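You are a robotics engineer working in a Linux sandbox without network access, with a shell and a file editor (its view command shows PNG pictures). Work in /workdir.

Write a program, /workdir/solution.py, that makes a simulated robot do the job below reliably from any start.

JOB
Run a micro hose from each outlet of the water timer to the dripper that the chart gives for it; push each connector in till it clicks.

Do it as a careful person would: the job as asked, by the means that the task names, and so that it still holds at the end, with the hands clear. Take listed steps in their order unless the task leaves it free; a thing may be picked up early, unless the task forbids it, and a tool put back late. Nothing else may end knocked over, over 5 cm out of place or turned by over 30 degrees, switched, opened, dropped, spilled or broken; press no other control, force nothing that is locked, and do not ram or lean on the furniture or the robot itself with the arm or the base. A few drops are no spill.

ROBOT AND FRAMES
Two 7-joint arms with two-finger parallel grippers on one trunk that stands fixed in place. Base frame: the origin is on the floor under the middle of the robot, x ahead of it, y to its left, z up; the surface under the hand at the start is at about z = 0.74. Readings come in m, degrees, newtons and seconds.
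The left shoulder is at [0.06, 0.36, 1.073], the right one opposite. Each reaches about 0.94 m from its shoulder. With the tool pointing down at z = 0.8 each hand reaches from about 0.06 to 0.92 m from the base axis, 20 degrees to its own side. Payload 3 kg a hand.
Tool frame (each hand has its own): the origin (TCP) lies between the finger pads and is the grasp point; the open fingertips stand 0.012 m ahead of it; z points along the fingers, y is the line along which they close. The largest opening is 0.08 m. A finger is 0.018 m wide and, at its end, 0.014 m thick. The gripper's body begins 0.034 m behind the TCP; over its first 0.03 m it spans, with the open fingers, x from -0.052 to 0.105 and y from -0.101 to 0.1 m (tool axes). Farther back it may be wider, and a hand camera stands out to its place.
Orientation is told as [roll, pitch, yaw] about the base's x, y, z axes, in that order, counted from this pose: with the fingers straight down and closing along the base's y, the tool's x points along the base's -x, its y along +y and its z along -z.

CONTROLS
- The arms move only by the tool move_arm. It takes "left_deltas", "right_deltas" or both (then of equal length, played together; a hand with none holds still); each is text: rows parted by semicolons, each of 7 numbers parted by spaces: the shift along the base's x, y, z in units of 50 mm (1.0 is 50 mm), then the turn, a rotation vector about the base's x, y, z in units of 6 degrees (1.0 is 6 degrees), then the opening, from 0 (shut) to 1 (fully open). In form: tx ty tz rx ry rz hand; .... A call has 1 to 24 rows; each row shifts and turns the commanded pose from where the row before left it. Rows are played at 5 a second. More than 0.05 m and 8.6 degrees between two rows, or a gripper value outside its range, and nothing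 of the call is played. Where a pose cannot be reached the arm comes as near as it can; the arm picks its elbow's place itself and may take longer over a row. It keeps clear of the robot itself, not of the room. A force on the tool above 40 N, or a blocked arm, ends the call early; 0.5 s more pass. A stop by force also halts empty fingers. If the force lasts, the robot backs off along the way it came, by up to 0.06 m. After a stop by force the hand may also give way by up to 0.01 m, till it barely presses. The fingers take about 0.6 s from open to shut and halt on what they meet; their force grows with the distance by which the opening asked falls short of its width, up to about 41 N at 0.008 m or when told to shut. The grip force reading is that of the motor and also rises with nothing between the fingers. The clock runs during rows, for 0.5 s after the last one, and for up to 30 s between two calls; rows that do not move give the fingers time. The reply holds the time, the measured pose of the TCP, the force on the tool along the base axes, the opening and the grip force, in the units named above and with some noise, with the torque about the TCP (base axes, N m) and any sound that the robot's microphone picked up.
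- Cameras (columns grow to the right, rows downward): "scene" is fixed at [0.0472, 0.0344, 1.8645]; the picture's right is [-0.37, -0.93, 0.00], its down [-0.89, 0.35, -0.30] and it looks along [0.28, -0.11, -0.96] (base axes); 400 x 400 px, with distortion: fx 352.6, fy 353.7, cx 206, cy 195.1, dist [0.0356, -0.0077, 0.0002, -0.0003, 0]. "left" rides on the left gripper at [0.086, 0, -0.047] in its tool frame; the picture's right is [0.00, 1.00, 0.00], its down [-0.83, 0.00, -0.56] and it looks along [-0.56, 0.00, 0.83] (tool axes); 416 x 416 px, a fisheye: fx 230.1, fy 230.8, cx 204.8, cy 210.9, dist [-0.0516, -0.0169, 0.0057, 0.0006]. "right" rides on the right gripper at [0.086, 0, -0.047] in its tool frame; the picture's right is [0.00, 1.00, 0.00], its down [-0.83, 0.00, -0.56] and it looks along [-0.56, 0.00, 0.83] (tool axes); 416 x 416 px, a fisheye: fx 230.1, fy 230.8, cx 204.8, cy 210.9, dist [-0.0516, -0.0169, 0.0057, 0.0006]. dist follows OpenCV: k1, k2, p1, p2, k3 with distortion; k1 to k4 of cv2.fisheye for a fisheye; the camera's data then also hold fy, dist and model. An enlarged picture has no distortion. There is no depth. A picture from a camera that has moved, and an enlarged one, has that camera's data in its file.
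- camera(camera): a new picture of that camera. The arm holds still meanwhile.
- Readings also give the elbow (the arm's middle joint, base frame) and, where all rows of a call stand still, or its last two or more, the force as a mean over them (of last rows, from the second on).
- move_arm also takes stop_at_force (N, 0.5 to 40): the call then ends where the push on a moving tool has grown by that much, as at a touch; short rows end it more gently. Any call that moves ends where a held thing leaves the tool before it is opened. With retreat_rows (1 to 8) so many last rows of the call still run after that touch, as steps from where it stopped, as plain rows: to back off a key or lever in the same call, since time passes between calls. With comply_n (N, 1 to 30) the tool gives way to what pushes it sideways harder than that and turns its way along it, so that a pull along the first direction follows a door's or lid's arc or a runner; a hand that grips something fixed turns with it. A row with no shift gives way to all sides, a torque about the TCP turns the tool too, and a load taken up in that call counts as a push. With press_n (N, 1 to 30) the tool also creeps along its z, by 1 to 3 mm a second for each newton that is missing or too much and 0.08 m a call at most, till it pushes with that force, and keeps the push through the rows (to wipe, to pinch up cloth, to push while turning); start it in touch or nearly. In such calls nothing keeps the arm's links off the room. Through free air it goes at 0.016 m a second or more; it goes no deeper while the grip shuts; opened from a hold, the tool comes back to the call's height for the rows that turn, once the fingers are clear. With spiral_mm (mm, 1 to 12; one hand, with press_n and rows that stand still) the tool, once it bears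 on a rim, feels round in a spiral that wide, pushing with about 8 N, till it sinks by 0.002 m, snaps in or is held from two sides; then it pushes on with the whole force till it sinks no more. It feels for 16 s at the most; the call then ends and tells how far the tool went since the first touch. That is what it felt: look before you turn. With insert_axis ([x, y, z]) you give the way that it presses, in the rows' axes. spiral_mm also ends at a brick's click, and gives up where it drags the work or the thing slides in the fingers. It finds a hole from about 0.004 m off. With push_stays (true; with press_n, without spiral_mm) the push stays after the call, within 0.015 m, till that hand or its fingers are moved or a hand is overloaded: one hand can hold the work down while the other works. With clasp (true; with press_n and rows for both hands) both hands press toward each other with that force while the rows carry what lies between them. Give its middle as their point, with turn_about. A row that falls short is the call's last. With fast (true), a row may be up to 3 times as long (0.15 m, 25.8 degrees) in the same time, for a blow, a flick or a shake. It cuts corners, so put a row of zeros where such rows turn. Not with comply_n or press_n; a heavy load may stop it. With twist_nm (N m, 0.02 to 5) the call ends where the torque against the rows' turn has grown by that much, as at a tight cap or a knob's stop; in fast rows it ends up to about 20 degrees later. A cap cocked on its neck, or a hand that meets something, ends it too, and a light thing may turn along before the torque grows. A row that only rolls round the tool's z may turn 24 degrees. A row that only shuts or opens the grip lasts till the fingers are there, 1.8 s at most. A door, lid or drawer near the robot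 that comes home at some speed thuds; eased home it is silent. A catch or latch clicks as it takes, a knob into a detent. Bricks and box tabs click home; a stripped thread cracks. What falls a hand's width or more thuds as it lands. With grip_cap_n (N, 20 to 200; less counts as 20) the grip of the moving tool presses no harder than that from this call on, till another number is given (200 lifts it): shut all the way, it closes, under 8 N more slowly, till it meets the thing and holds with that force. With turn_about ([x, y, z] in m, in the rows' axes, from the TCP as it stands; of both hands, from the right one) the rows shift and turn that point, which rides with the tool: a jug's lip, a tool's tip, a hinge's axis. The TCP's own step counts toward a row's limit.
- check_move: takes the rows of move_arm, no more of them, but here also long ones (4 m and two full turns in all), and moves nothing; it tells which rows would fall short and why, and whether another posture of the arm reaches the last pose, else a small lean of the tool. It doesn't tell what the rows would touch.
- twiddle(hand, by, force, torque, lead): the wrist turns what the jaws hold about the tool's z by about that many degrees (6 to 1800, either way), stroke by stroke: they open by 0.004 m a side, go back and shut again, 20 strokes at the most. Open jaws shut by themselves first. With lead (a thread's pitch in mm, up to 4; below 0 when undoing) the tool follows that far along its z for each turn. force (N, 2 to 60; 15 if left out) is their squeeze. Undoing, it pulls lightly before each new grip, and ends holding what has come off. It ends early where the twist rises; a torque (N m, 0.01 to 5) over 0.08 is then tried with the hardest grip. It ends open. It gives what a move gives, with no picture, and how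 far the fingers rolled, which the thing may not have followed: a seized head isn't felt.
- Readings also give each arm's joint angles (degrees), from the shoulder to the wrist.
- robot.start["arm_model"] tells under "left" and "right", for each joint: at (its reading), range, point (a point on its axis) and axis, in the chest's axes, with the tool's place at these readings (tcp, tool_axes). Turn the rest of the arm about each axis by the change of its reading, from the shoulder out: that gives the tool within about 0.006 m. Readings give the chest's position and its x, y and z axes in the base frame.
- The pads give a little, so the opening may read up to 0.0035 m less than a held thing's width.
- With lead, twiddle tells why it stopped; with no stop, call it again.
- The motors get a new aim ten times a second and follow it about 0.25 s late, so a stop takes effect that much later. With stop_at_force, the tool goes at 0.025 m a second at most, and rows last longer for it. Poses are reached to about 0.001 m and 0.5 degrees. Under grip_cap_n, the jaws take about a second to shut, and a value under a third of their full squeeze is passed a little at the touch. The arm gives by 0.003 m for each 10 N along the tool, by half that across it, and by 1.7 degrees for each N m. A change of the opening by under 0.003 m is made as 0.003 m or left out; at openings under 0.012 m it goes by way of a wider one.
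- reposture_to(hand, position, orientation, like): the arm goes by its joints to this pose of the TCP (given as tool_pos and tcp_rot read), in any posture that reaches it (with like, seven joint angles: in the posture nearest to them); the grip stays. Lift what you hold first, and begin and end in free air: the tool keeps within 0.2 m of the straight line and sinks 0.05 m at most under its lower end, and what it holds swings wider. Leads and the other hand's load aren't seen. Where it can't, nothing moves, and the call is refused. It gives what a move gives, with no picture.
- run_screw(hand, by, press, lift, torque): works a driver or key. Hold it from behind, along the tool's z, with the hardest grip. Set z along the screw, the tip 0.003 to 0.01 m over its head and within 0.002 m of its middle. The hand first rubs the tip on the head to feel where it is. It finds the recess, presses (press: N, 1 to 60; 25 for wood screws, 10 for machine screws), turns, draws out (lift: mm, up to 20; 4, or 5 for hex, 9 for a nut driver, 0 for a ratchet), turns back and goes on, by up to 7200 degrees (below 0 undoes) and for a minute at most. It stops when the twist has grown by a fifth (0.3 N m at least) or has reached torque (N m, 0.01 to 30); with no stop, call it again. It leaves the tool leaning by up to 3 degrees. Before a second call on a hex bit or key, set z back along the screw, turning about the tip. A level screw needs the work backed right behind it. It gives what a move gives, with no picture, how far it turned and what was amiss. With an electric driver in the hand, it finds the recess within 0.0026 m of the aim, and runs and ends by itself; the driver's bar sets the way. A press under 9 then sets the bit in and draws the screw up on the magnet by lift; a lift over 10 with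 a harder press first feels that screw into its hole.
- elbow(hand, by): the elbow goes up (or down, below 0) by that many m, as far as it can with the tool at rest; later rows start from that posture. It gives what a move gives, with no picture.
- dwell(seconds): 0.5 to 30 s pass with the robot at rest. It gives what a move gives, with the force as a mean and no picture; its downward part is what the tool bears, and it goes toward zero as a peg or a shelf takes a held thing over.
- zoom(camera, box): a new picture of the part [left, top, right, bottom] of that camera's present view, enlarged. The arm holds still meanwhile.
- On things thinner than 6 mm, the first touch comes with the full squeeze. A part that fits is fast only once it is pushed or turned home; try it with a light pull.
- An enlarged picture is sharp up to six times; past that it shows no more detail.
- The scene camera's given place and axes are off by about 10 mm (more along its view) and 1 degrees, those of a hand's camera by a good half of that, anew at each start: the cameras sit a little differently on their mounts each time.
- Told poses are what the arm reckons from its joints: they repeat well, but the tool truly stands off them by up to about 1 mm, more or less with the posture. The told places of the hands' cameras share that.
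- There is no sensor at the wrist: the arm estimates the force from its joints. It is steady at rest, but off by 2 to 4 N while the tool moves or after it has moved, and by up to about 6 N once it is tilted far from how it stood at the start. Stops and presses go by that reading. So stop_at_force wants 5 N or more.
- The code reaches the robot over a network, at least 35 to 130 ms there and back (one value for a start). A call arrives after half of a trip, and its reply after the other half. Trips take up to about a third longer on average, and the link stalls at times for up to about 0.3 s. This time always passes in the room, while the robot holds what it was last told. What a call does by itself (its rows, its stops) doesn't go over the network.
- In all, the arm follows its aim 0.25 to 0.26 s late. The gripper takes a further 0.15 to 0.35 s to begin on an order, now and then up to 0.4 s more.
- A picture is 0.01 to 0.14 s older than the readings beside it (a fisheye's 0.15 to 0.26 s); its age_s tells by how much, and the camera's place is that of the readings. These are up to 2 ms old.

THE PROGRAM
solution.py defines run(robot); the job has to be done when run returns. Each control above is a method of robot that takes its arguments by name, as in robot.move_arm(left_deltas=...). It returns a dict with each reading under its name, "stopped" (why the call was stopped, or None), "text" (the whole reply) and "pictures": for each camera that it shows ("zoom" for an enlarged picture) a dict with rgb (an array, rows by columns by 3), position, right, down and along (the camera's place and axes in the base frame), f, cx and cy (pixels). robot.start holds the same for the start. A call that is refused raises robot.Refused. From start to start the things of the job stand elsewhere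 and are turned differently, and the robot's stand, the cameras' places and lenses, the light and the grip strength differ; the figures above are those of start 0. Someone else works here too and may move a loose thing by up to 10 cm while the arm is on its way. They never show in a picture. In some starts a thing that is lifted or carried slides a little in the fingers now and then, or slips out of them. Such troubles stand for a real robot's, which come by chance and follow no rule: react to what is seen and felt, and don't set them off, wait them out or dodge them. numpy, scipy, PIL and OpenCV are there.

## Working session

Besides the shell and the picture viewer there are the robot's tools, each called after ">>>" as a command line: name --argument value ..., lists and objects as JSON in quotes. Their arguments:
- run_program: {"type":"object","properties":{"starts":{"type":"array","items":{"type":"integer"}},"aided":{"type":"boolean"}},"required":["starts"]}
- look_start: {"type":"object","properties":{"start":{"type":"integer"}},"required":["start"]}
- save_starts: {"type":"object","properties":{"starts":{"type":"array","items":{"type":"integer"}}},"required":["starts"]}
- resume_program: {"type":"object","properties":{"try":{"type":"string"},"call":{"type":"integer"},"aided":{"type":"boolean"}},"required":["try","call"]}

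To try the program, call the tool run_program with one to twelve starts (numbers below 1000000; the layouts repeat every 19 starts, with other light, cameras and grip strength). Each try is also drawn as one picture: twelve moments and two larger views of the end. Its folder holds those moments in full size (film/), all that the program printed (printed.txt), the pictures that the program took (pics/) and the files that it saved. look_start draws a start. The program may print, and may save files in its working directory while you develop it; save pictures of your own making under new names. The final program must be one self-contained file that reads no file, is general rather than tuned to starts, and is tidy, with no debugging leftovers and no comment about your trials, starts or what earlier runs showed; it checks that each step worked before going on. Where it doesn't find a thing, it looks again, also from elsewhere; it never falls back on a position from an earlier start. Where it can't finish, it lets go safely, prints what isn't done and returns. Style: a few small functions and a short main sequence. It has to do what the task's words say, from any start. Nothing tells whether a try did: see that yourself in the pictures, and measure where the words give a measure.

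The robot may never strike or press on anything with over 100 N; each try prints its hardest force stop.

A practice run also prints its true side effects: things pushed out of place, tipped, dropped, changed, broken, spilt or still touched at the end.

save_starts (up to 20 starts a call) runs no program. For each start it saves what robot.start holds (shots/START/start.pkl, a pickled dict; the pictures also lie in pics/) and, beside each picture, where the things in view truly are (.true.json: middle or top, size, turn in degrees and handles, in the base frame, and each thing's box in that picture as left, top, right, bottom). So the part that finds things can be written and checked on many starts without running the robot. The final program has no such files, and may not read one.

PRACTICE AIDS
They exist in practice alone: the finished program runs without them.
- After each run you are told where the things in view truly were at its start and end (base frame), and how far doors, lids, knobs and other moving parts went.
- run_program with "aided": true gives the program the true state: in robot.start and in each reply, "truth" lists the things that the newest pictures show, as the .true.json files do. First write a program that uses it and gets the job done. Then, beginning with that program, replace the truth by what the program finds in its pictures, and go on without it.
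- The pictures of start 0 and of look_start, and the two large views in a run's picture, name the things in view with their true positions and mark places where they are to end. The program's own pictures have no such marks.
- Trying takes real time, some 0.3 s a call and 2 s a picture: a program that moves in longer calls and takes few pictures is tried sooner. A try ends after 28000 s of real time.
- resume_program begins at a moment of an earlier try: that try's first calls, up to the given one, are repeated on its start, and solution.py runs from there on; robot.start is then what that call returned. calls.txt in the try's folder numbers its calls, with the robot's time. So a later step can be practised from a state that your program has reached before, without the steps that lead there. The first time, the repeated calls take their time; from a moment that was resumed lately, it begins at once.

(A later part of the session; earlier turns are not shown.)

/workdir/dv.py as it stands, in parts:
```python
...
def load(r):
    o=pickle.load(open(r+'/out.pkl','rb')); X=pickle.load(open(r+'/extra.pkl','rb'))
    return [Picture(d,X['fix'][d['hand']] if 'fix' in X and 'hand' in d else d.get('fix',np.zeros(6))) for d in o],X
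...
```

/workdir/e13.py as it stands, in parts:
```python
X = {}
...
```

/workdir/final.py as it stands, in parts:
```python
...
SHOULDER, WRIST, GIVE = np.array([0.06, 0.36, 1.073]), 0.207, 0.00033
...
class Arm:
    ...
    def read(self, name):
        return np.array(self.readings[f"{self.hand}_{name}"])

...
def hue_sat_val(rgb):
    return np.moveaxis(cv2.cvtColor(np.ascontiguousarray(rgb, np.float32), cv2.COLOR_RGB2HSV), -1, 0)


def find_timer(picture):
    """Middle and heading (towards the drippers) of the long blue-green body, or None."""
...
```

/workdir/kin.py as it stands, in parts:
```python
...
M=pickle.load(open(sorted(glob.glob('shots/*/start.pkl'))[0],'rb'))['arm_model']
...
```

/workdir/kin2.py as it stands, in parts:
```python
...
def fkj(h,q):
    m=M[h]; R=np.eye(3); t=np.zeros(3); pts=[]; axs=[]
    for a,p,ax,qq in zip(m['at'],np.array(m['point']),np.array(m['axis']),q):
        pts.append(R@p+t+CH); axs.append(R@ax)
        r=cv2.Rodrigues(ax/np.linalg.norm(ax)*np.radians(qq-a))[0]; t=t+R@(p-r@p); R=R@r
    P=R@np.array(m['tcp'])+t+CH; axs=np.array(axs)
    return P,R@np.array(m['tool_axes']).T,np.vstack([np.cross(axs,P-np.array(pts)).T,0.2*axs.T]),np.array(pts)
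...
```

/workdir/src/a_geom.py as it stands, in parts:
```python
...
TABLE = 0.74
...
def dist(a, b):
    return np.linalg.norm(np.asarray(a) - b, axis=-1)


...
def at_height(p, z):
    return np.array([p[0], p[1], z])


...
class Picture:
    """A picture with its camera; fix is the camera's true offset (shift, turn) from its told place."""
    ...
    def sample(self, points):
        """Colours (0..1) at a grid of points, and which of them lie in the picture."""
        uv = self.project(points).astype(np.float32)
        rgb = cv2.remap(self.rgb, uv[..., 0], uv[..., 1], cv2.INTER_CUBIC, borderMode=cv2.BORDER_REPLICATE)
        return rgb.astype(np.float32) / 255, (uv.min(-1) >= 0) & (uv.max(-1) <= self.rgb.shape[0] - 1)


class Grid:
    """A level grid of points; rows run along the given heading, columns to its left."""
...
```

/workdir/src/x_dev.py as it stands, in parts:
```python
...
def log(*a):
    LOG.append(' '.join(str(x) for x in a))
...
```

```bash
cd /workdir && awk '/^===/{p=($2=="O3"||$2=="O1")} p' runs/034_start78/log.txt | sed -n '18,85p' | cut -c1-200
```

```text
    move r 954.2 [0.3671, -0.3833, 1.0503] [-0.2, 15.0, 7.2] F [0.7, 0.3, 0.1] w 0.0279 q [2, -33, -4, 151, -5, 76, -7] 
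    move r 956.2 [0.3678, -0.3832, 0.8691] [-0.2, 14.9, 7.3] F [0.9, -0.5, 0.5] w 0.0279 q [2, -9, -5, 163, -6, 41, -6] 
refit 143 Connector(front=array([ 0.3547, -0.3833,  0.7465]), way=array([-0.9027, -0.0785, -0.423 ])) 0.81 0.90 moved [ 2.889   2.2967 -0.4259]
    move r 958.3 [0.3712, -0.3817, 0.8] [0.2, 30.4, 4.9] F [1.0, 0.3, 0.2] w 0.0279 q [2, 12, -5, 151, -3, 48, -4] 
refit 144 Connector(front=array([ 0.3545, -0.3833,  0.7471]), way=array([-0.8933, -0.0765, -0.4429])) 0.84 0.88 moved [-0.1814 -0.0497  0.5706]
    move r 959.7 [0.3695, -0.3817, 0.7771] [0.0, 25.2, 4.8] F [1.0, 0.1, 0.1] w 0.0279 q [2, 14, -5, 154, -3, 37, -4] 
    move r 961.1 [0.3693, -0.3828, 0.7623] [0.0, 25.2, 4.8] F [0.9, 0.3, 0.6] w 0.0279 q [2, 17, -4, 153, -3, 35, -4] 
refit 145 Connector(front=array([ 0.3556, -0.3832,  0.746 ]), way=array([-0.9359, -0.0821, -0.3426])) 0.88 0.43 moved [ 1.1203  0.1415 -1.0763]
    move r 962.4 [0.3701, -0.3815, 0.7598] [0.0, 25.2, 4.8] F [0.9, 0.5, 1.3] w 0.0279 q [2, 18, -4, 153, -3, 34, -4] 
    move r 963.3 [0.3701, -0.3815, 0.7598] [0.0, 25.2, 4.8] F [0.9, 0.5, 1.4] w 0.0137 q [2, 18, -4, 153, -3, 34, -4] 
    move r 965.1 [0.3705, -0.3818, 0.8201] [0.0, 25.2, 4.8] F [1.1, -0.2, -0.3] w 0.0137 q [2, 6, -5, 155, -4, 44, -4] 
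held 146 [17.0602 -1.7761 24.2683] 48.8 0.92 0.0137
    move r 967.5 [0.3919, -0.3465, 0.9903] [-0.3, 10.3, 4.9] F [1.1, 0.0, 0.1] w 0.0137 q [4, -26, -2, 156, -2, 60, -1] 
    move r 969.8 [0.3394, -0.1952, 1.0001] [0.2, -0.3, 0.1] F [1.4, -0.8, -0.4] w 0.0137 q [17, -37, 14, 164, 11, 53, 22] 
    move r 972.3 [0.3598, -0.255, 0.9194] [0.0, -19.7, -0.2] F [1.2, 1.0, 0.3] w 0.0136 q [-30, -78, 82, 174, 90, 61, -27] 
cannot right [[0.41, -0.26, 0.85, -0.1, 54.0], [0.41, -0.26, 0.84, -0.1, 47.0], [0.41, -0.26, 0.79, -0.1, 49.0]] right hand would fall short: row 1 (row 1: joint 4 at its end (1 is at the shoulder); s
    move r 973.1 [0.3597, -0.2548, 0.9195] [0.0, -19.7, -0.2] F [1.1, 0.9, 0.3] w 0.0136 q [-30, -78, 82, 174, 90, 61, -27] ['right hand out of reach, approached as far as the arm can: row 1 (row 1: j
    move r 975.2 [0.4118, -0.2557, 0.8426] [0.0, -47.1, -0.3] F [0.2, 1.1, -0.3] w 0.0136 q [-40, -82, 119, 164, 150, 35, -47] 
slid 147 [-0.0809 -0.1845 -3.3032] 0.86 0.0136
    move r 976.8 [0.4111, -0.2551, 0.8145] [0.0, -47.1, -0.3] F [1.2, 1.0, -0.3] w 0.0136 q [-44, -81, 123, 161, 156, 33, -51] 
    move r 982.2 [0.4101, -0.2557, 0.8016] [1.2, -49.3, -0.7] F [-0.6, 5.1, -0.3] w 0.0136 q [-40, -88, 129, 160, 162, 34, -46] ['the right tool went since the first touch: [-0.0011, -0.0005, -0.0077]
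pressed 20 [-0.6  5.1 -0.3] 4
    move r 983.2 [0.4101, -0.2557, 0.8016] [1.1, -49.3, -0.6] F [-1.0, 4.9, -0.5] w 0.0136 q [-40, -88, 129, 160, 162, 34, -46] ['the right forearm leant on something, up to 45 N', 'hardest press of b
sunk [0.3462 0.0211 9.9126] 2.3 48.8 True
    move r 984.5 [0.4103, -0.2557, 0.8018] [0.7, -49.2, -0.2] F [1.4, 1.3, 0.2] w 0.0237 q [-40, -88, 129, 160, 161, 34, -46] ['the right forearm leant on something, up to 44 N', 'hardest press of bas
    move r 986.1 [0.4104, -0.2552, 0.8024] [0.7, -49.3, -0.1] F [1.1, 0.3, -0.4] w 0.0237 q [-40, -88, 129, 160, 161, 34, -46] ['the right forearm leant on something, up to 45 N', 'hardest press of ba
    move r 986.8 [0.4109, -0.2556, 0.8032] [0.5, -49.3, 0.1] F [1.2, 0.1, -0.2] w 0.0237 q [-40, -88, 129, 160, 161, 34, -46] ['the right forearm leant on something, up to 46 N', 'hardest press of bas
peek 148 plugged
    move r 987.7 [0.4117, -0.2563, 0.8053] [0.2, -49.4, 0.3] F [1.4, 0.5, 0.1] w 0.0237 q [-40, -88, 128, 161, 161, 34, -46] ['the right forearm leant on something, up to 40 N', 'hardest press of base
cannot right [[0.32, -0.66, 1.1, 0.0, 0.0]] right hand would fall short: row 1 (row 1: joint 4 at its end (1 is at the shoulder); short by 0.308 m and 30.0 degrees; another posture of the arm reaches 
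travel [10, -10, 10, 130, 0, 55, 0]
    repo r 989.8 [0.4124, -0.2548, 0.8063] [-0.4, -49.6, 0.7] F [0.4, 1.2, -0.1] w 0.0237 q [-40, -88, 128, 160, 160, 34, -46] ['the right forearm leant on something, up to 50 N', 'hardest press of ba
cannot right [[0.32, -0.66, 1.1, 0.0, 0.0]] right hand would fall short: row 1 (row 1: joint 4 at its end (1 is at the shoulder); short by 0.308 m and 30.0 degrees; another posture of the arm reaches 
travel [-80, -65, 118, 135, 100, 40, -80]
    repo r 990.6 [0.4125, -0.2548, 0.8065] [-0.4, -49.6, 0.7] F [0.3, 1.2, -0.3] w 0.0237 q [-40, -88, 128, 160, 160, 34, -46] ['the right forearm leant on something, up to 48 N', 'hardest press of ba
cannot right [[0.32, -0.66, 1.1, 0.0, 0.0]] right hand would fall short: row 1 (row 1: joint 4 at its end (1 is at the shoulder); short by 0.308 m and 30.0 degrees; another posture of the arm reaches 
travel [-35, 50, 65, 135, -100, 45, 40]
    repo r 991.7 [0.4136, -0.2548, 0.8085] [-0.8, -49.8, 1.1] F [0.7, 1.0, 0.0] w 0.0237 q [-40, -88, 128, 160, 160, 34, -46] ['the right forearm leant on something, up to 48 N', 'hardest press of bas
cannot right [[0.32, -0.66, 1.1, 0.0, 0.0]] right hand would fall short: row 1 (row 1: joint 4 at its end (1 is at the shoulder); short by 0.307 m and 30.0 degrees; another posture of the arm reaches 
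=== O1
    move r 992.5 [0.4145, -0.2561, 0.8111] [-1.2, -49.9, 1.3] F [-0.2, 1.0, -0.4] w 0.0237 q [-40, -88, 128, 160, 159, 34, -46] ['the right forearm leant on something, up to 48 N', 'hardest press of b
    move r 993.4 [0.4146, -0.2562, 0.8118] [-1.4, -49.9, 1.5] F [0.4, 0.9, -0.5] w 0.0636 q [-40, -88, 127, 161, 159, 34, -46] ['the right forearm leant on something, up to 43 N', 'hardest press of ba
travel [10, -10, 10, 130, 0, 55, 0]
    repo r 994.4 [0.415, -0.2537, 0.8114] [-1.5, -49.6, 2.1] F [1.1, 1.0, -0.1] w 0.0799 q [-40, -88, 127, 160, 159, 34, -46] ['the right forearm leant on something, up to 39 N', 'hardest press of bas
    move r 995.2 [0.4154, -0.2542, 0.8116] [-1.8, -49.4, 2.4] F [0.4, 0.9, 0.0] w 0.0799 q [-40, -88, 127, 161, 158, 34, -46] ['the right forearm leant on something, up to 37 N', 'hardest press of bas
travel [-80, -65, 118, 135, 100, 40, -80]
    repo r 998.7 [0.4688, -0.4674, 1.0517] [-0.2, 20.1, -0.3] F [0.9, -1.0, 0.3] w 0.0799 q [-105, -60, 73, 125, 40, 97, -53] ['hardest press of base, trunk or arm so far: 48 N']
    move r 999.9 [0.4696, -0.4663, 1.0515] [0.3, 19.9, -0.1] F [0.6, -0.6, 0.3] w 0.0799 q [-105, -60, 73, 125, 40, 97, -53] ['hardest press of base, trunk or arm so far: 48 N']
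    move r 1002.0 [0.3044, -0.4665, 1.0393] [-0.4, 9.9, 0.2] F [0.7, -1.4, -0.4] w 0.0799 q [-82, -75, 52, 158, 40, 92, -65] ['hardest press of base, trunk or arm so far: 48 N']
    move r 1002.8 [0.3044, -0.4664, 1.0502] [0.3, 10.1, 0.4] F [0.1, -1.0, 0.1] w 0.0799 q [-82, -74, 50, 157, 39, 94, -66] ['hardest press of base, trunk or arm so far: 48 N']
    move r 1005.0 [0.3195, -0.661, 1.1004] [0.1, -0.1, -0.2] F [1.1, -0.8, 0.8] w 0.0799 q [-111, -47, 50, 140, 36, 77, -80] ['hardest press of base, trunk or arm so far: 48 N']
    repo r 1008.3 [0.3199, -0.6601, 1.0999] [0.2, -0.1, -0.1] F [0.4, -1.3, -0.1] w 0.0799 q [-19, -31, -27, 142, -15, 68, -36] ['hardest press of base, trunk or arm so far: 48 N']
    move l 1012.3 [0.4718, 0.1631, 1.0381] [0.1, 20.1, 0.1] F [-0.2, 0.6, 0.2] w 0.0797 q [6, -3, 16, 124, 8, 77, 19] ['hardest press of base, trunk or arm so far: 48 N']
    move l 1014.4 [0.3002, 0.1757, 1.029] [-0.3, 10.0, -0.2] F [-0.5, 1.2, 1.3] w 0.0797 q [14, -39, 19, 158, 18, 70, 20] ['hardest press of base, trunk or arm so far: 48 N']
    move l 1017.7 [0.4864, -0.1455, 1.0468] [0.1, 19.8, -0.2] F [-1.5, 1.2, -1.6] w 0.0797 q [24, 34, 29, 77, -1, 85, 51] ['hardest press of base, trunk or arm so far: 48 N']
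    move l 1020.0 [0.3042, -0.1499, 1.038] [0.1, 10.1, 0.1] F [0.2, 1.3, 0.5] w 0.0797 q [28, 9, 35, 114, 4, 64, 61] ['hardest press of base, trunk or arm so far: 48 N']
scene [149, 150, 151, 152, 153, 154]
ties 
   [-0.0095  0.3705  0.7522] [0.01 1.11 0.   0.   0.   0.  ] 
   [ 0.0872 -0.4618  0.7502] [0.   0.   0.   0.   0.24 1.11] 
   [-0.0089 -0.3838  0.7495] [0.   0.   0.   0.   1.17 0.01] 
   [0.0726 0.4998 0.7485] [1.04 0.01 0.   0.   0.   0.  ]
fetch 0 [] 1.03
lay_out [-0.0095  0.3705  0.7522] [0.0249 0.3527 0.7608] -28.525282303282992 -> [-0.0699  0.3036  0.7666] -49.999999999999986
    move l 1030.6 [0.3042, -0.1498, 1.0504] [0.1, 10.1, 0.1] F [-1.6, 1.1, 0.8] w 0.0797 q [28, 8, 35, 112, 5, 66, 61] ['hardest press of base, trunk or arm so far: 48 N']
    move l 1033.6 [0.4427, 0.2023, 1.05] [-0.1, 0.1, -28.6] F [0.1, 0.0, 0.7] w 0.0281 q [13, -22, 9, 145, 4, 57, -10] ['hardest press of base, trunk or arm so far: 48 N']
    move l 1035.8 [0.4438, 0.2018, 0.8268] [-0.1, 0.1, -28.6] F [-1.1, 0.7, 1.3] w 0.0281 q [12, 9, 10, 153, -4, 18, -3] ['hardest press of base, trunk or arm so far: 48 N']
    move l 1037.1 [0.4428, 0.2023, 0.777] [0.1, -0.2, -28.6] F [-0.9, 0.9, 1.4] w 0.0281 q [15, 18, 5, 152, -10, 10, 1] ['hardest press of base, trunk or arm so far: 48 N']
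```

```bash
cd /workdir && cat kin.py; head -40 kin2.py; grep -l "leant" runs/*/log.txt; python - <<'EOF'
import pickle,glob,numpy as np,re
L={}
for r in sorted(glob.glob('runs/0[23]*')):
    try: X=pickle.load(open(r+'/extra.pkl','rb')); S=X['S']
    except Exception: continue
    s=int(r.split('start')[1].split('_')[0]); L.setdefault(s%19,(S[:6].mean(0).round(3),[]))[1].append(s)
for k in sorted(L): print(k,L[k][0],sorted(set(L[k][1])))
d=pickle.load(open(glob.glob('shots/*/start.pkl')[0],'rb'))
for j in d['arm_model']['right']['joints']: print(j)
EOF
```

```text
exec(open('dv.py').read())
M=pickle.load(open(sorted(glob.glob('shots/*/start.pkl'))[0],'rb'))['arm_model']
CH=np.array([0,0,1.0727])
def fk(h,q):
    m=M[h]; R=np.eye(3); t=np.zeros(3); pts=[]
    for a,p,ax,qq in zip(m['at'],np.array(m['point']),m['axis'],q):
        pts.append(R@p+t+CH)
        r=turn(ax,qq-a); t=t+R@(p-r@p); R=R@r
    return R@np.array(m['tcp'])+t+CH, R@np.array(m['tool_axes']).T, pts
def ik(h,pose,like,w=1e-3):
    lo,hi=np.array(M[h]['range']).T; A=attitude(*pose[1:])
    def e(q):
        p,R,_=fk(h,q); return np.concatenate([(p-pose[0])*1000,Rotation.from_matrix(R@A.T).as_rotvec(degrees=True)*5,(q-like)*w])
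    r=least_squares(e,np.clip(like,lo+1,hi-1),bounds=(lo,hi)); q=r.x
    return q,np.linalg.norm(r.fun[:6]),np.minimum(q-lo,hi-q).min()
if __name__=='__main__':
    print(fk('left',[-88,-59,132,117,29,-6,41])[0])
    for name,z,dn,us in(('drip',0.82,0.063,(0.225,0.045)),('outl',0.805,-0.009,(0.105,-0.105))):
      for xc in (0.418,0.52,0.668):
        for y in (us[0]-0.05,us[1]-0.2,0.3,0.42):
            if name=='outl' and y>0.35: continue
            pose=(np.array([xc+dn,y,z]),0,46); out=[]
            for like in ([20,20,10,130,0,0,30],[90,50,-60,130,0,0,70],[-60,-40,100,130,0,0,30],[-20,40,50,130,-110,40,100]):
                q,err,mar=ik('left',pose,np.array(like,float),0.02); out.append('%s e%.0f m%.0f z%.2f'%(' '.join('%4d'%v for v in q),err,mar,fk('left',q)[2][3][2]))
            print(name,'%.2f %5.2f'%(xc,y),' | '.join(out))
exec(open('kin.py').read().split('if __name__')[0])
import json
def fkj(h,q):
    m=M[h]; R=np.eye(3); t=np.zeros(3); pts=[]; axs=[]
    for a,p,ax,qq in zip(m['at'],np.array(m['point']),np.array(m['axis']),q):
        pts.append(R@p+t+CH); axs.append(R@ax)
        r=cv2.Rodrigues(ax/np.linalg.norm(ax)*np.radians(qq-a))[0]; t=t+R@(p-r@p); R=R@r
    P=R@np.array(m['tcp'])+t+CH; axs=np.array(axs)
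    return P,R@np.array(m['tool_axes']).T,np.vstack([np.cross(axs,P-np.array(pts)).T,0.2*axs.T]),np.array(pts)
LO,HI=np.array(M['left']['range']).T
def track(h,q,pose,n=8):
    A=attitude(*pose[1:]); q=np.array(q,float)
    for it in range(n):
        P,R,J,_=fkj(h,q); e=np.concatenate([pose[0]-P,0.2*cv2.Rodrigues(A@R.T)[0][:,0]])
        if np.linalg.norm(e)<3e-4 and it: break
        w=np.ones(7)
        for _ in range(3):
            Jw=J*w; Ji=Jw.T@np.linalg.inv(Jw@Jw.T+1e-4*np.eye(6))
            push=np.radians(np.maximum(LO+15-q,0)-np.maximum(q-HI+15,0))*0.15
            d=np.degrees(Ji@e+(np.eye(7)-Ji@Jw)@push)*w; d*=min(1,15/np.abs(d).max())
            bad=((q+d<LO)|(q+d>HI))&(w>0)
            if not bad.any(): break
            w[bad]=0
        q=np.clip(q+d,LO,HI)
    P,R,J,_=fkj(h,q); e=np.concatenate([pose[0]-P,0.2*cv2.Rodrigues(A@R.T)[0][:,0]])
    return q,np.linalg.norm(e)
def follow(h,q,poses):
    worst=0; marg=99; before=np.hstack(poses[0])
    for pose in map(np.hstack,poses[1:]):
        n=int(max(1,np.ceil(dist(pose[:3],before[:3])/0.03),np.ceil(dist(pose[3:],before[3:])/7)))
        for b in np.linspace(before,pose,n+1)[1:]:
            q,e=track(h,q,(b[:3],b[3],b[4])); worst=max(worst,e); marg=min(marg,np.minimum(q-LO,HI-q).min())
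            if worst>0.004: return q,worst,-1
        before=pose
    return q,worst,marg
def ends(s):
    t=json.load(open(f'shots/{s}/pics/000_scene.true.json'))['things']; out=[]
    for i,x in enumerate(t):
        if x['name']=='micro hose':
            for c in t[i+1:i+3]:
runs/026_start21/log.txt
runs/034_start78/log.txt
0 [ 0.418 -0.05   0.784] [0, 38, 57, 76]
1 [ 0.468 -0.149  0.784] [20, 39, 77]
2 [ 0.419 -0.15   0.785] [2, 21, 40, 59, 78]
3 [ 0.469 -0.15   0.784] [3, 41, 60, 79]
4 [ 0.617 -0.101  0.784] [23, 42, 61, 80]
5 [ 0.419 -0.05   0.784] [24, 43]
6 [ 0.518 -0.1    0.784] [44]
7 [ 0.469 -0.15   0.784] [26, 45, 64]
8 [ 0.419 -0.099  0.785] [27, 46]
9 [ 0.517 -0.1    0.784] [28, 47]
10 [ 0.468 -0.1    0.784] [29, 48]
11 [ 0.668 -0.051  0.784] [11, 30, 49, 68]
12 [ 0.518 -0.1    0.784] [12, 50, 69]
13 [ 0.418 -0.05   0.784] [32, 51, 70]
14 [ 0.468 -0.15   0.784] [33, 52]
15 [ 0.418 -0.05   0.784] [34, 53, 72]
16 [ 0.469 -0.2    0.785] [16, 35, 54, 73]
17 [ 0.468 -0.15   0.785] [36, 55, 74]
18 [ 0.468 -0.101  0.784] [37, 56, 75]Traceback (most recent call last):
  File "<stdin>", line 9, in <module>
KeyError: 'joints'
```

```bash
cd /workdir && python - <<'EOF'
exec(open('kin2.py').read().split('def ends')[0])
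import re
for h in ('left','right'):
    print(h,M[h]['range']); print(np.array(M[h]['point']).round(3).tolist()); print(np.array(M[h]['axis']).round(2).tolist(), M[h]['at'])
rows=[]
for r in sorted(glob.glob('runs/02[6-9]*')+glob.glob('runs/034*')):
    try: L=open(r+'/log.txt').read().split('\n')
    except Exception: continue
    sec=''
    for i,l in enumerate(L):
        if l.startswith('==='): sec=l[4:]
        if l.startswith('pressed 20'):
            m=re.match(r'\s+move (\w) \S+ (\[.*?\]) (\[.*?\]) F .* q (\[.*?\])',L[i-1])
            h='left' if m[1]=='l' else 'right'; p,a,q=map(lambda s:np.array(eval(s)),m.groups()[1:])
            P,R,J,pts=fkj(h,q); s=1 if h=='left' else -1
            span=dist(at_height(pts[5]-SHOULDER*[1,s,1],0),0)
            after=' '.join(L[i:i+16]); 
            rows.append((span,r[5:],sec,h[0],p,a[2],q,pts[3],'LEANT'*('leant' in after),'OOR'*('out of reach' in after)))
rows.sort(key=lambda x:x[0])
for x in rows[:60]: print('%.3f'%x[0],*x[1:4],x[4][:2].round(2),round(x[5]),x[6],'el',x[7].round(2),*x[8:])
print(len(rows),[(round(x[0],3),x[1],x[2]) for x in rows if x[-1] or x[-2]])
EOF
```

```text
left [[-164.0, 164.0], [-99.0, 99.0], [-164.0, 164.0], [6.0, 174.0], [-164.0, 164.0], [-33.0, 179.0], [-209.0, 119.0]]
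[[0.06, 0.36, 0.0], [0.06, 0.36, 0.0], [0.131, 0.351, 0.308], [0.21, 0.335, 0.289], [0.564, 0.259, 0.136], [0.564, 0.259, 0.136], [0.65, 0.241, 0.029]]
[[0.0, 0.0, -1.0], [0.12, 0.99, 0.0], [-0.23, 0.03, -0.97], [0.2, 0.98, -0.02], [-0.8, 0.17, 0.57], [0.21, 0.98, 0.0], [0.0, 0.0, 1.0]] [6.97, 13.16, 4.73, 111.89, -1.31, 55.0, 12.33]
right [[-164.0, 164.0], [-99.0, 99.0], [-164.0, 164.0], [6.0, 174.0], [-164.0, 164.0], [-33.0, 179.0], [-209.0, 119.0]]
[[0.06, -0.36, 0.0], [0.06, -0.36, 0.0], [0.007, -0.367, 0.312], [0.086, -0.349, 0.325], [0.422, -0.275, 0.135], [0.422, -0.275, 0.135], [0.508, -0.257, 0.028]]
[[0.0, 0.0, 1.0], [-0.13, 0.99, 0.0], [-0.17, -0.02, 0.99], [-0.22, 0.98, -0.02], [0.74, 0.16, -0.66], [-0.21, 0.98, -0.0], [-0.0, -0.0, -1.0]] [7.4, -9.7, 5.49, 140.73, 1.2, 48.99, 12.07]
0.227 034_start78 O3 r [ 0.41 -0.26] -1 [-40 -88 129 160 162  34 -46] el [-0.14 -0.11  1.03] LEANT 
0.247 034_start72 O5 r [ 0.41 -0.11] -2 [-59 -64 119 162  -5 -33  92] el [-0.03 -0.06  1.18]  
0.248 034_start76 O5 r [ 0.41 -0.11] -1 [-60 -63 119 162  -7 -33  91] el [-0.03 -0.06  1.18]  
0.248 029_start59 O4 r [ 0.41 -0.13] -12 [-57 -62 122 161   7 -19  89] el [-0.04 -0.07  1.18]  
0.248 028_start51 O5 r [ 0.41 -0.11] -2 [-61 -62 119 162  -7 -33  89] el [-0.02 -0.06  1.19]  
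0.249 028_start53 O5 r [ 0.41 -0.11] -2 [-64 -57 120 162  -4 -32  83] el [-0.   -0.07  1.21]  
0.249 028_start40 O3 r [ 0.41 -0.25] -12 [-43 -84 129 155 155  20 -36] el [-0.13 -0.1   1.05]  OOR
0.249 029_start38 O5 r [ 0.41 -0.11] 0 [-59 -64 118 162  -7 -33  90] el [-0.03 -0.06  1.18]  
0.251 034_start78 O4 r [ 0.41 -0.13] -13 [-57 -61 121 161   3 -20  91] el [-0.04 -0.07  1.19]  
0.253 029_start43 O5 r [ 0.41 -0.11] 0 [-59 -64 119 161  -5 -31  89] el [-0.03 -0.06  1.18]  
0.254 034_start77 O3 r [ 0.45 -0.26] -2 [-47 -94 126 156 164  38 -49] el [-0.1  -0.09  1.  ]  
0.255 029_start54 O5 r [ 0.46 -0.26] 0 [ 100  -64 -115  162 -164   63  112] el [ 0.19 -0.64  1.18]  OOR
0.257 029_start59 O3 r [ 0.41 -0.25] -24 [-48 -79 129 154 128  15  -6] el [-0.11 -0.08  1.08]  
0.257 034_start73 O5 r [ 0.46 -0.26] -1 [ 100  -63 -114  162 -163   62  113] el [ 0.19 -0.64  1.19]  OOR
0.258 034_start73 O3 r [ 0.46 -0.31] -2 [  91  -61 -114  162 -165   55  110] el [ 0.14 -0.65  1.2 ]  OOR
0.262 028_start40 O5 r [ 0.41 -0.21] -2 [-42 -81 124 156 158  28 -50] el [-0.13 -0.1   1.08]  
0.264 029_start59 O5 r [ 0.41 -0.21] 0 [-43 -81 125 155 158  26 -50] el [-0.13 -0.09  1.08]  OOR
0.264 029_start54 O3 r [ 0.46 -0.31] 0 [  93  -61 -114  161 -165   56  110] el [ 0.15 -0.65  1.2 ]  OOR
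0.265 029_start41 O3 r [ 0.46 -0.25] 1 [ 103  -63 -113  161 -159   65  112] el [ 0.2  -0.63  1.19]  OOR
0.265 029_start39 O3 r [ 0.46 -0.26] -1 [ 101  -63 -113  161 -160   62  112] el [ 0.19 -0.64  1.19]  OOR
0.265 028_start52 O3 r [ 0.46 -0.26] -2 [ 102  -63 -113  161 -160   63  113] el [ 0.2  -0.63  1.19]  OOR
0.265 028_start45 O3 r [ 0.46 -0.26] 0 [ 102  -62 -113  161 -160   62  112] el [ 0.2  -0.63  1.19]  OOR
0.266 028_start46 O3 r [ 0.4  -0.21] 1 [-42 -78 123 156 159  27 -55] el [-0.13 -0.1   1.09]  
0.267 028_start55 O3 r [ 0.46 -0.26] -1 [ 101  -62 -112  161 -159   61  112] el [ 0.19 -0.63  1.19]  
0.268 028_start46 O4 r [ 0.41 -0.08] -2 [-55 -66 117 159  -8 -29  96] el [-0.05 -0.07  1.17]  
0.269 034_start78 O5 r [ 0.41 -0.21] -1 [-43 -81 125 154 160  24 -52] el [-0.13 -0.09  1.08]  OOR
0.275 034_start79 O3 r [ 0.46 -0.26] -4 [-55 -84 121 155 164  37 -60] el [-0.06 -0.06  1.06]  
0.289 034_start74 O3 r [ 0.46 -0.26] 0 [-58 -80 120 153 158  34 -62] el [-0.05 -0.05  1.09]  
0.291 034_start74 O5 r [ 0.46 -0.21] -3 [-50 -86 122 151 159  30 -52] el [-0.09 -0.07  1.05]  
0.294 028_start55 O5 r [ 0.46 -0.21] -2 [-51 -85 121 151 158  30 -54] el [-0.09 -0.07  1.06]  
0.294 034_start77 O5 r [ 0.46 -0.21] -3 [-51 -85 121 151 157  31 -53] el [-0.09 -0.07  1.06]  
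0.294 028_start52 O5 r [ 0.46 -0.21] -2 [-52 -85 121 151 156  31 -52] el [-0.08 -0.07  1.06]  
0.296 028_start46 O5 r [ 0.41 -0.16] -3 [-42 -79 123 150 152  20 -44] el [-0.13 -0.1   1.09]  
0.296 028_start53 O3 r [ 0.41 -0.16] -2 [-42 -79 123 150 149  20 -42] el [-0.13 -0.1   1.09]  
0.297 029_start41 O5 r [ 0.46 -0.21] 0 [-52 -84 122 150 158  28 -55] el [-0.08 -0.07  1.06]  
0.297 029_start59 D5 r [ 0.48 -0.38] 0 [ -93  -47  111  157  161   43 -118] el [ 0.15 -0.11  1.27]  
0.299 028_start45 O5 r [ 0.46 -0.21] -3 [-51 -85 121 150 160  30 -54] el [-0.09 -0.07  1.06]  
0.299 034_start79 O5 r [ 0.46 -0.21] -4 [-52 -85 121 150 157  30 -52] el [-0.08 -0.07  1.06]  
0.299 029_start43 O3 r [ 0.41 -0.16] 1 [-42 -79 122 150 150  22 -44] el [-0.13 -0.09  1.09]  
0.299 034_start72 D3 r [ 0.48 -0.1 ] -2 [-89 -44 139 151  26 -33  40] el [ 0.11 -0.09  1.26]  
0.300 029_start39 O5 r [ 0.46 -0.21] 0 [-53 -83 121 150 157  29 -56] el [-0.08 -0.06  1.07]  
0.301 029_start38 D3 r [ 0.48 -0.09] 1 [-84 -49 136 150  27 -33  43] el [ 0.09 -0.08  1.24]  
0.301 028_start51 O3 r [ 0.41 -0.16] -3 [-42 -79 123 149 152  19 -44] el [-0.13 -0.1   1.09]  OOR
0.302 028_start51 D3 r [ 0.48 -0.1 ] 0 [-85 -46 135 151  22 -31  44] el [ 0.09 -0.09  1.25]  
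0.302 028_start46 D5 r [ 0.48 -0.33] 0 [ -80  -58  113  155  164   38 -102] el [ 0.09 -0.07  1.21]  
0.302 034_start70 O3 r [ 0.41 -0.16] -2 [-42 -78 123 149 151  18 -44] el [-0.13 -0.1   1.09]  OOR
0.303 028_start40 D5 r [ 0.48 -0.38] 0 [ -92  -47  111  156  160   41 -116] el [ 0.15 -0.11  1.27]  
0.303 029_start38 O3 r [ 0.41 -0.16] -3 [-42 -80 124 148 155  16 -46] el [-0.13 -0.1   1.08]  OOR
0.303 034_start78 D5 r [ 0.48 -0.38] 0 [ -93  -46  111  156  158   40 -116] el [ 0.15 -0.12  1.27]  
0.303 029_start43 D3 r [ 0.48 -0.1 ] -1 [-80 -50 127 152  10 -31  58] el [ 0.08 -0.08  1.24]  
0.303 034_start72 O2 l [0.41 0.06] 1 [-53 -70 113 154 -23 -23 111] el [-0.06  0.07  1.15]  
0.303 029_start56 O3 r [ 0.46 -0.21] -2 [-52 -82 120 150 156  30 -54] el [-0.08 -0.06  1.08]  
0.303 028_start53 D3 r [ 0.48 -0.1 ] 0 [-84 -46 134 151  23 -30  44] el [ 0.09 -0.09  1.25]  
0.304 034_start76 O3 r [ 0.41 -0.16] 0 [-43 -79 124 148 151  18 -45] el [-0.13 -0.09  1.09]  OOR
0.305 034_start70 D3 r [ 0.48 -0.1 ] -1 [-85 -45 134 151  22 -31  45] el [ 0.1  -0.09  1.26]  
0.306 028_start53 O2 l [0.41 0.06] 1 [-53 -68 112 154 -24 -23 110] el [-0.06  0.07  1.16]  
0.306 034_start70 D5 r [ 0.48 -0.28] -2 [-68 -68 115 153 163  34 -84] el [ 0.01 -0.05  1.16]  
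0.307 034_start72 O3 r [ 0.41 -0.16] -2 [-42 -79 123 148 156  18 -48] el [-0.13 -0.1   1.09]  OOR
0.307 028_start51 D0 l [0.48 0.17] 0 [ -61   65   72  155 -147   72  115] el [0.27 0.58 1.18]  
0.307 034_start76 D3 r [ 0.48 -0.09] 0 [-79 -51 124 152   2 -29  65] el [ 0.07 -0.08  1.24]  
355 [(np.float64(0.227), '034_start78', 'O3'), (np.float64(0.249), '028_start40', 'O3'), (np.float64(0.255), '029_start54', 'O5'), (np.float64(0.257), '034_start73', 'O5'), (np.float64(0.258), '034_start73', 'O3'), (np.float64(0.264), '029_start59', 'O5'), (np.float64(0.264), '029_start54', 'O3'), (np.float64(0.265), '029_start41', 'O3'), (np.float64(0.265), '029_start39', 'O3'), (np.float64(0.265), '028_start52', 'O3'), (np.float64(0.265), '028_start45', 'O3'), (np.float64(0.269), '034_start78', 'O5'), (np.float64(0.301), '028_start51', 'O3'), (np.float64(0.302), '034_start70', 'O3'), (np.float64(0.303), '029_start38', 'O3'), (np.float64(0.304), '034_start76', 'O3'), (np.float64(0.307), '034_start72', 'O3'), (np.float64(0.356), '029_start56', 'D5')]
```

```bash
cd /workdir && ls runs/034_start78 runs/034_start78/film; grep -n -E " (97[0-9]|98[0-3])\.[0-9]" runs/034_start78/calls.txt | cut -c1-160; head -3 runs/034_start78/calls.txt | cut -c1-200; grep -n -E " (86[0-9]|88[6-9]|89[0-9])\.[0-9]" runs/034_start70/calls.txt | cut -c1-140
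```

```text
runs/034_start78:
calls.txt
extra.pkl
film
film.png
log.txt
out.pkl
pics
printed.txt
solution.py

runs/034_start78/film:
00_0s.png
01_37s.png
02_106s.png
03_173s.png
04_254s.png
05_356s.png
06_497s.png
07_692s.png
08_913s.png
09_1128s.png
10_1321s.png
11_1505s.png
634:634 972.3 s move_arm
635:635 972.3 s check_move
636:636 972.4 s check_move
637:637 973.1 s move_arm
638:638 975.2 s move_arm
639:639 975.3 s check_move
640:640 975.4 s zoom
641:641 976.8 s move_arm
642:642 982.2 s move_arm
643:643 983.2 s move_arm
1 0.1 s camera
2 0.1 s camera
3 1.4 s move_arm
545:545 860.8 s move_arm
546:546 862.6 s move_arm
547:547 862.7 s check_move
548:548 866.1 s move_arm
549:549 867.2 s move_arm
550:550 867.3 s check_move
551:551 867.4 s zoom
552:552 869.0 s move_arm
558:558 886.3 s move_arm
559:559 887.5 s move_arm
560:560 888.9 s move_arm
561:561 890.5 s move_arm
562:562 892.6 s move_arm
563:563 893.8 s move_arm
564:564 893.9 s zoom
565:565 894.8 s move_arm
566:566 894.9 s check_move
567:567 898.4 s reposture_to
568:568 898.5 s check_move
```

View /workdir/runs/034_start70/film.png

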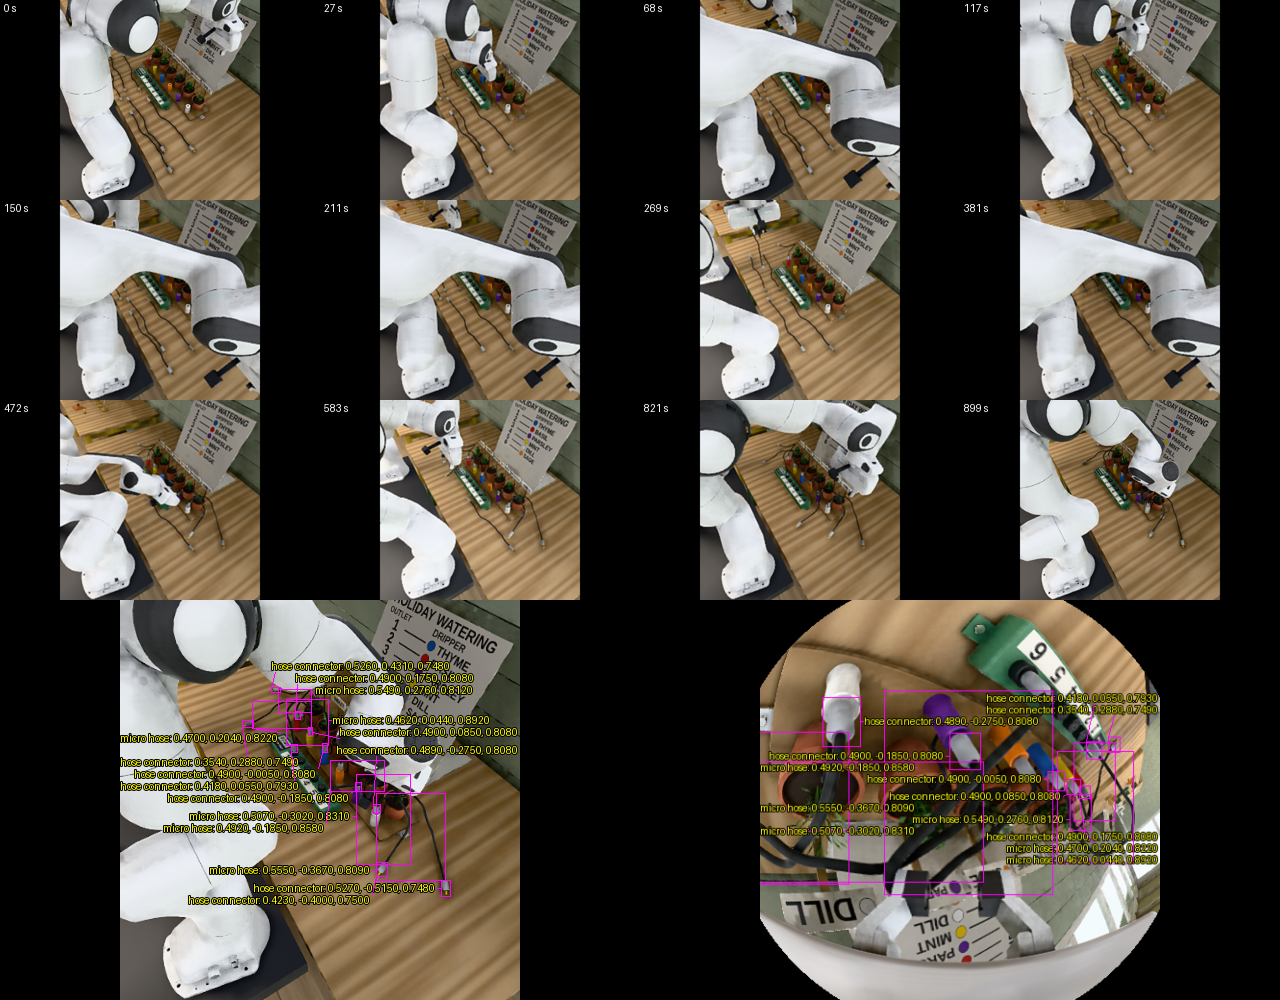

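```bash
cd /workdir && cat > kin3.py <<'EOF'
exec(open('kin2.py').read().split('def ends')[0])
import re
def gap(h,q):
    P,R,J,pts=fkj(h,q); s=1 if h=='left' else -1
    # forearm: from the elbow's offset point to the wrist
    ax=J[3:,4]/0.2; w=pts[4]; e=pts[3]; e2=w+ax*((e-w)@ax)
    seg=np.linspace(e2,w,30); col=np.array([[0.06,0.36*s,z] for z in np.linspace(0.78,1.073,15)])
    return np.linalg.norm(seg[:,None]-col,axis=-1).min()
def plugs(pats):
    rows=[]
    for r in sorted(sum((glob.glob('runs/'+p) for p in pats),[])):
        try: L=open(r+'/log.txt').read().split('\n')
        except Exception: continue
        sec=''
        for i,l in enumerate(L):
            if l.startswith('==='): sec=l[4:]
            if l.startswith('pressed 20'):
                m=re.match(r'\s+move (\w) \S+ (\[.*?\]) (\[.*?\]) F .* q (\[.*?\])',L[i-1])
                h='left' if m[1]=='l' else 'right'; p,a,q=map(lambda s:np.array(eval(s)),m.groups()[1:])
                j=next((k for k in range(i,len(L)) if L[k].startswith(('scene','==='))),len(L))
                after=' '.join(L[i-1:j]); b=next(k for k in range(i,0,-1) if L[k].startswith('held')); before=' '.join(L[b:i])
                rows.append(dict(gap=gap(h,q),run=r[5:],sec=sec,h=h,p=p,yaw=a[2],q=q,leant='leant' in after,oor='out of reach' in after,trav='travel' in after,repo=before.count('repo '),cannot=before.count('cannot')))
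    return rows
EOF
python - <<'EOF'
exec(open('kin3.py').read())
R=plugs(['026*','028*','029*','034*']); R.sort(key=lambda x:x['gap'])
for x in R[:22]: print('%.3f'%x['gap'],x['run'],x['sec'],x['p'][:2].round(2),round(x['yaw']),x['q'],*[k for k in ('leant','oor','trav') if x[k]],x['repo'],x['cannot'])
print(len(R),'oor',sum(x['oor'] for x in R),'trav',sum(x['trav'] for x in R),'repo',sum(x['repo']>0 for x in R))
import collections
T=collections.defaultdict(list)
for x in R: T[round(x['p'][0]/0.01),round(abs(x['p'][1]-(0.36 if x['h']=='left' else -0.36))/0.05)].append(x)
for k in sorted(T):
    v=T[k]
    if any(x['oor'] or x['repo'] or x['trav'] for x in v): print(k[0]/100,'dy',round(k[1]*0.05,2),len(v),'oor',sum(x['oor'] for x in v),'trav',sum(x['trav'] for x in v),'repo',sum(x['repo']>0 for x in v),'cannot',sum(x['cannot']>0 for x in v))
EOF
```

```text
0.215 034_start78 O3 [ 0.41 -0.26] -1 [-40 -88 129 160 162  34 -46] leant trav 0 1
0.235 034_start77 O3 [ 0.45 -0.26] -2 [-47 -94 126 156 164  38 -49] 0 0
0.241 028_start40 O3 [ 0.41 -0.25] -12 [-43 -84 129 155 155  20 -36] oor trav 0 3
0.244 034_start72 O5 [ 0.41 -0.11] -2 [-59 -64 119 162  -5 -33  92] oor 0 0
0.244 034_start76 O5 [ 0.41 -0.11] -1 [-60 -63 119 162  -7 -33  91] oor 0 0
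0.245 028_start51 O5 [ 0.41 -0.11] -2 [-61 -62 119 162  -7 -33  89] oor 0 0
0.245 029_start38 O5 [ 0.41 -0.11] 0 [-59 -64 118 162  -7 -33  90] oor 0 0
0.246 029_start59 O4 [ 0.41 -0.13] -12 [-57 -62 122 161   7 -19  89] 0 1
0.246 028_start53 O5 [ 0.41 -0.11] -2 [-64 -57 120 162  -4 -32  83] 0 0
0.248 034_start78 O4 [ 0.41 -0.13] -13 [-57 -61 121 161   3 -20  91] 0 1
0.249 029_start43 O5 [ 0.41 -0.11] 0 [-59 -64 119 161  -5 -31  89] oor 0 0
0.249 029_start54 O5 [ 0.46 -0.26] 0 [ 100  -64 -115  162 -164   63  112] oor trav 0 0
0.251 034_start73 O5 [ 0.46 -0.26] -1 [ 100  -63 -114  162 -163   62  113] oor trav 0 0
0.251 029_start59 O3 [ 0.41 -0.25] -24 [-48 -79 129 154 128  15  -6] 0 4
0.252 034_start73 O3 [ 0.46 -0.31] -2 [  91  -61 -114  162 -165   55  110] oor trav 0 0
0.252 028_start40 O5 [ 0.41 -0.21] -2 [-42 -81 124 156 158  28 -50] 0 0
0.255 029_start59 O5 [ 0.41 -0.21] 0 [-43 -81 125 155 158  26 -50] oor trav 0 0
0.257 029_start54 O3 [ 0.46 -0.31] 0 [  93  -61 -114  161 -165   56  110] oor trav 0 0
0.257 028_start46 O3 [ 0.4  -0.21] 1 [-42 -78 123 156 159  27 -55] 0 0
0.257 029_start41 O3 [ 0.46 -0.25] 1 [ 103  -63 -113  161 -159   65  112] oor trav 0 0
0.257 028_start52 O3 [ 0.46 -0.26] -2 [ 102  -63 -113  161 -160   63  113] oor trav 0 0
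0.257 029_start39 O3 [ 0.46 -0.26] -1 [ 101  -63 -113  161 -160   62  112] oor trav 0 0
355 oor 23 trav 19 repo 0
0.41 dy 0.1 3 oor 1 trav 2 repo 0 cannot 3
0.41 dy 0.15 3 oor 2 trav 2 repo 0 cannot 0
0.41 dy 0.2 8 oor 5 trav 5 repo 0 cannot 0
0.41 dy 0.25 8 oor 5 trav 0 repo 0 cannot 2
0.46 dy 0.05 2 oor 2 trav 2 repo 0 cannot 0
0.46 dy 0.1 9 oor 7 trav 7 repo 0 cannot 0
0.53 dy 0.05 11 oor 1 trav 1 repo 0 cannot 0
```

```bash
cd /workdir && ls shots | tr '\n' ' '; python - <<'EOF'
exec(open('dv.py').read())
seen_s=set()
for r in sorted(glob.glob('runs/02[6-9]*')+glob.glob('runs/034*')):
    try: P=pickle.load(open(r+'/out.pkl','rb')); d=P[0]
    except Exception: continue
    s=r.split('start')[1]
    if s in seen_s or d.get('model')!='fisheye' or d.get('hand')!='right' or abs(d['pose'][0][0]-0.5)>0.01: continue
    seen_s.add(s)
    p=Picture(d,np.zeros(6))
    grid = Grid([0.55, 0, TABLE + 0.033], (0.4, 0.6), 0.002)
    rgb, seen = p.sample(grid.points)
    hue, sat, val = hue_sat_val(rgb)
    g=(seen&(hue>100)&(hue<200)&(sat>0.2)&(val>0.08)).astype(np.uint8)
    t=find_timer(p)
    mid=t[0] if t else np.array([0.455,-0.106,0.773])
    m=(abs(grid.points[...,0]-mid[0])<0.035)&(abs(grid.points[...,1]-mid[1])<0.17)
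    gg=m&(g>0); lum=rgb.min(-1); w=m&(lum>np.percentile(lum[m],88))
    W=np.median(rgb[w],0); body=np.median(p.rgb[385:405,150:260].reshape(-1,3),0)/255
    print(s,t is not None,'hue',np.percentile(hue[gg],[10,50,90]).round(),'sat %.2f'%np.median(sat[gg]),'white',(W/W[1])[::2].round(2),'%.2f'%W[1],'body',(body/body[1])[::2].round(2))
EOF
```

```text
0 1 10 11 12 13 14 15 16 17 18 2 3 4 5 6 7 8 9 21 True hue [113. 128. 134.] sat 0.39 white [1.01 0.94] 0.92 body [1.04 0.95]
26 True hue [131. 143. 147.] sat 0.43 white [1.   0.99] 0.91 body [1.03 0.95]
27 True hue [113. 132. 138.] sat 0.39 white [1.   0.94] 1.00 body [1.06 0.91]
28 True hue [110. 129. 134.] sat 0.43 white [1.04 0.93] 0.89 body [1.07 0.9 ]
29 True hue [106. 122. 130.] sat 0.41 white [1.02 0.92] 0.78 body [1.08 0.9 ]
32 True hue [139. 152. 168.] sat 0.42 white [1.   1.01] 0.89 body [1.01 1.04]
33 True hue [112. 129. 134.] sat 0.36 white [1.06 0.92] 0.89 body [1.07 0.94]
34 True hue [120. 136. 142.] sat 0.45 white [1.04 0.95] 0.91 body [1.05 0.97]
36 True hue [127. 143. 150.] sat 0.42 white [1.   0.96] 0.91 body [1.02 0.98]
37 True hue [129. 139. 144.] sat 0.40 white [1.03 0.97] 0.92 body [1.06 0.99]
40 True hue [141. 151. 166.] sat 0.43 white [1. 1.] 0.88 body [1.01 1.02]
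45 True hue [131. 143. 147.] sat 0.37 white [1. 1.] 1.00 body [1. 1.]
46 True hue [106. 118. 126.] sat 0.40 white [1.07 0.91] 0.92 body [1.09 0.93]
48 True hue [132. 145. 156.] sat 0.47 white [1.02 0.98] 0.92 body [1.06 0.94]
51 True hue [133. 143. 150.] sat 0.45 white [1.01 0.97] 0.85 body [1.02 0.99]
52 True hue [109. 126. 133.] sat 0.38 white [1.   0.93] 1.00 body [1.04 0.9 ]
53 True hue [116. 132. 137.] sat 0.38 white [1.07 0.94] 0.74 body [1.09 0.97]
55 True hue [136. 145. 155.] sat 0.41 white [1.   0.99] 0.87 body [1.01 1.01]
38 True hue [134. 145. 154.] sat 0.47 white [0.99 0.97] 0.88 body [1.01 0.96]
39 True hue [144. 152. 166.] sat 0.34 white [1. 1.] 1.00 body [1.04 1.01]
41 True hue [115. 132. 138.] sat 0.39 white [1.06 0.94] 0.70 body [1.08 0.96]
42 True hue [120. 142. 146.] sat 0.41 white [1.02 0.98] 0.82 body [1.06 0.94]
43 True hue [133. 143. 152.] sat 0.46 white [1.02 0.97] 0.78 body [1.04 1.  ]
44 True hue [136. 152. 170.] sat 0.42 white [0.98 0.99] 0.98 body [1.02 0.97]
47 True hue [142. 156. 174.] sat 0.40 white [1. 1.] 1.00 body [1.02 1.07]
49 True hue [117. 140. 147.] sat 0.42 white [1.   0.96] 0.95 body [1.02 0.97]
50 True hue [126. 142. 146.] sat 0.37 white [1.02 0.98] 0.96 body [1.06 0.95]
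54 True hue [105. 122. 129.] sat 0.37 white [1.04 0.92] 0.84 body [1.06 0.93]
56 True hue [130. 144. 152.] sat 0.41 white [0.98 0.97] 0.85 body [0.98 1.  ]
59 True hue [129. 139. 146.] sat 0.42 white [1.03 0.96] 0.84 body [1.06 0.96]
69 True hue [107. 125. 133.] sat 0.36 white [1.03 0.94] 0.90 body [1.07 0.9 ]
70 True hue [131. 140. 146.] sat 0.38 white [1.02 0.97] 0.85 body [1.02 1.01]
71 False hue [105. 118. 123.] sat 0.40 white [1.09 0.9 ] 0.86 body [1.11 0.91]
72 True hue [140. 148. 167.] sat 0.48 white [0.99 0.97] 0.84 body [1.02 0.95]
73 True hue [111. 129. 134.] sat 0.42 white [1.02 0.91] 0.85 body [1.03 0.92]
74 True hue [123. 135. 140.] sat 0.37 white [1.02 0.96] 0.98 body [1.04 0.98]
75 True hue [109. 126. 130.] sat 0.33 white [1.05 0.94] 0.95 body [1.09 0.96]
76 True hue [130. 141. 144.] sat 0.37 white [1.   0.96] 1.00 body [1.04 0.99]
77 True hue [109. 125. 130.] sat 0.37 white [1.01 0.92] 0.99 body [1.08 0.94]
78 True hue [108. 122. 129.] sat 0.38 white [1.06 0.92] 0.87 body [1.07 0.93]
79 True hue [115. 132. 136.] sat 0.39 white [1.04 0.95] 0.85 body [1.07 0.96]
80 True hue [113. 144. 154.] sat 0.42 white [1.01 0.97] 0.90 body [1.01 0.98]
```

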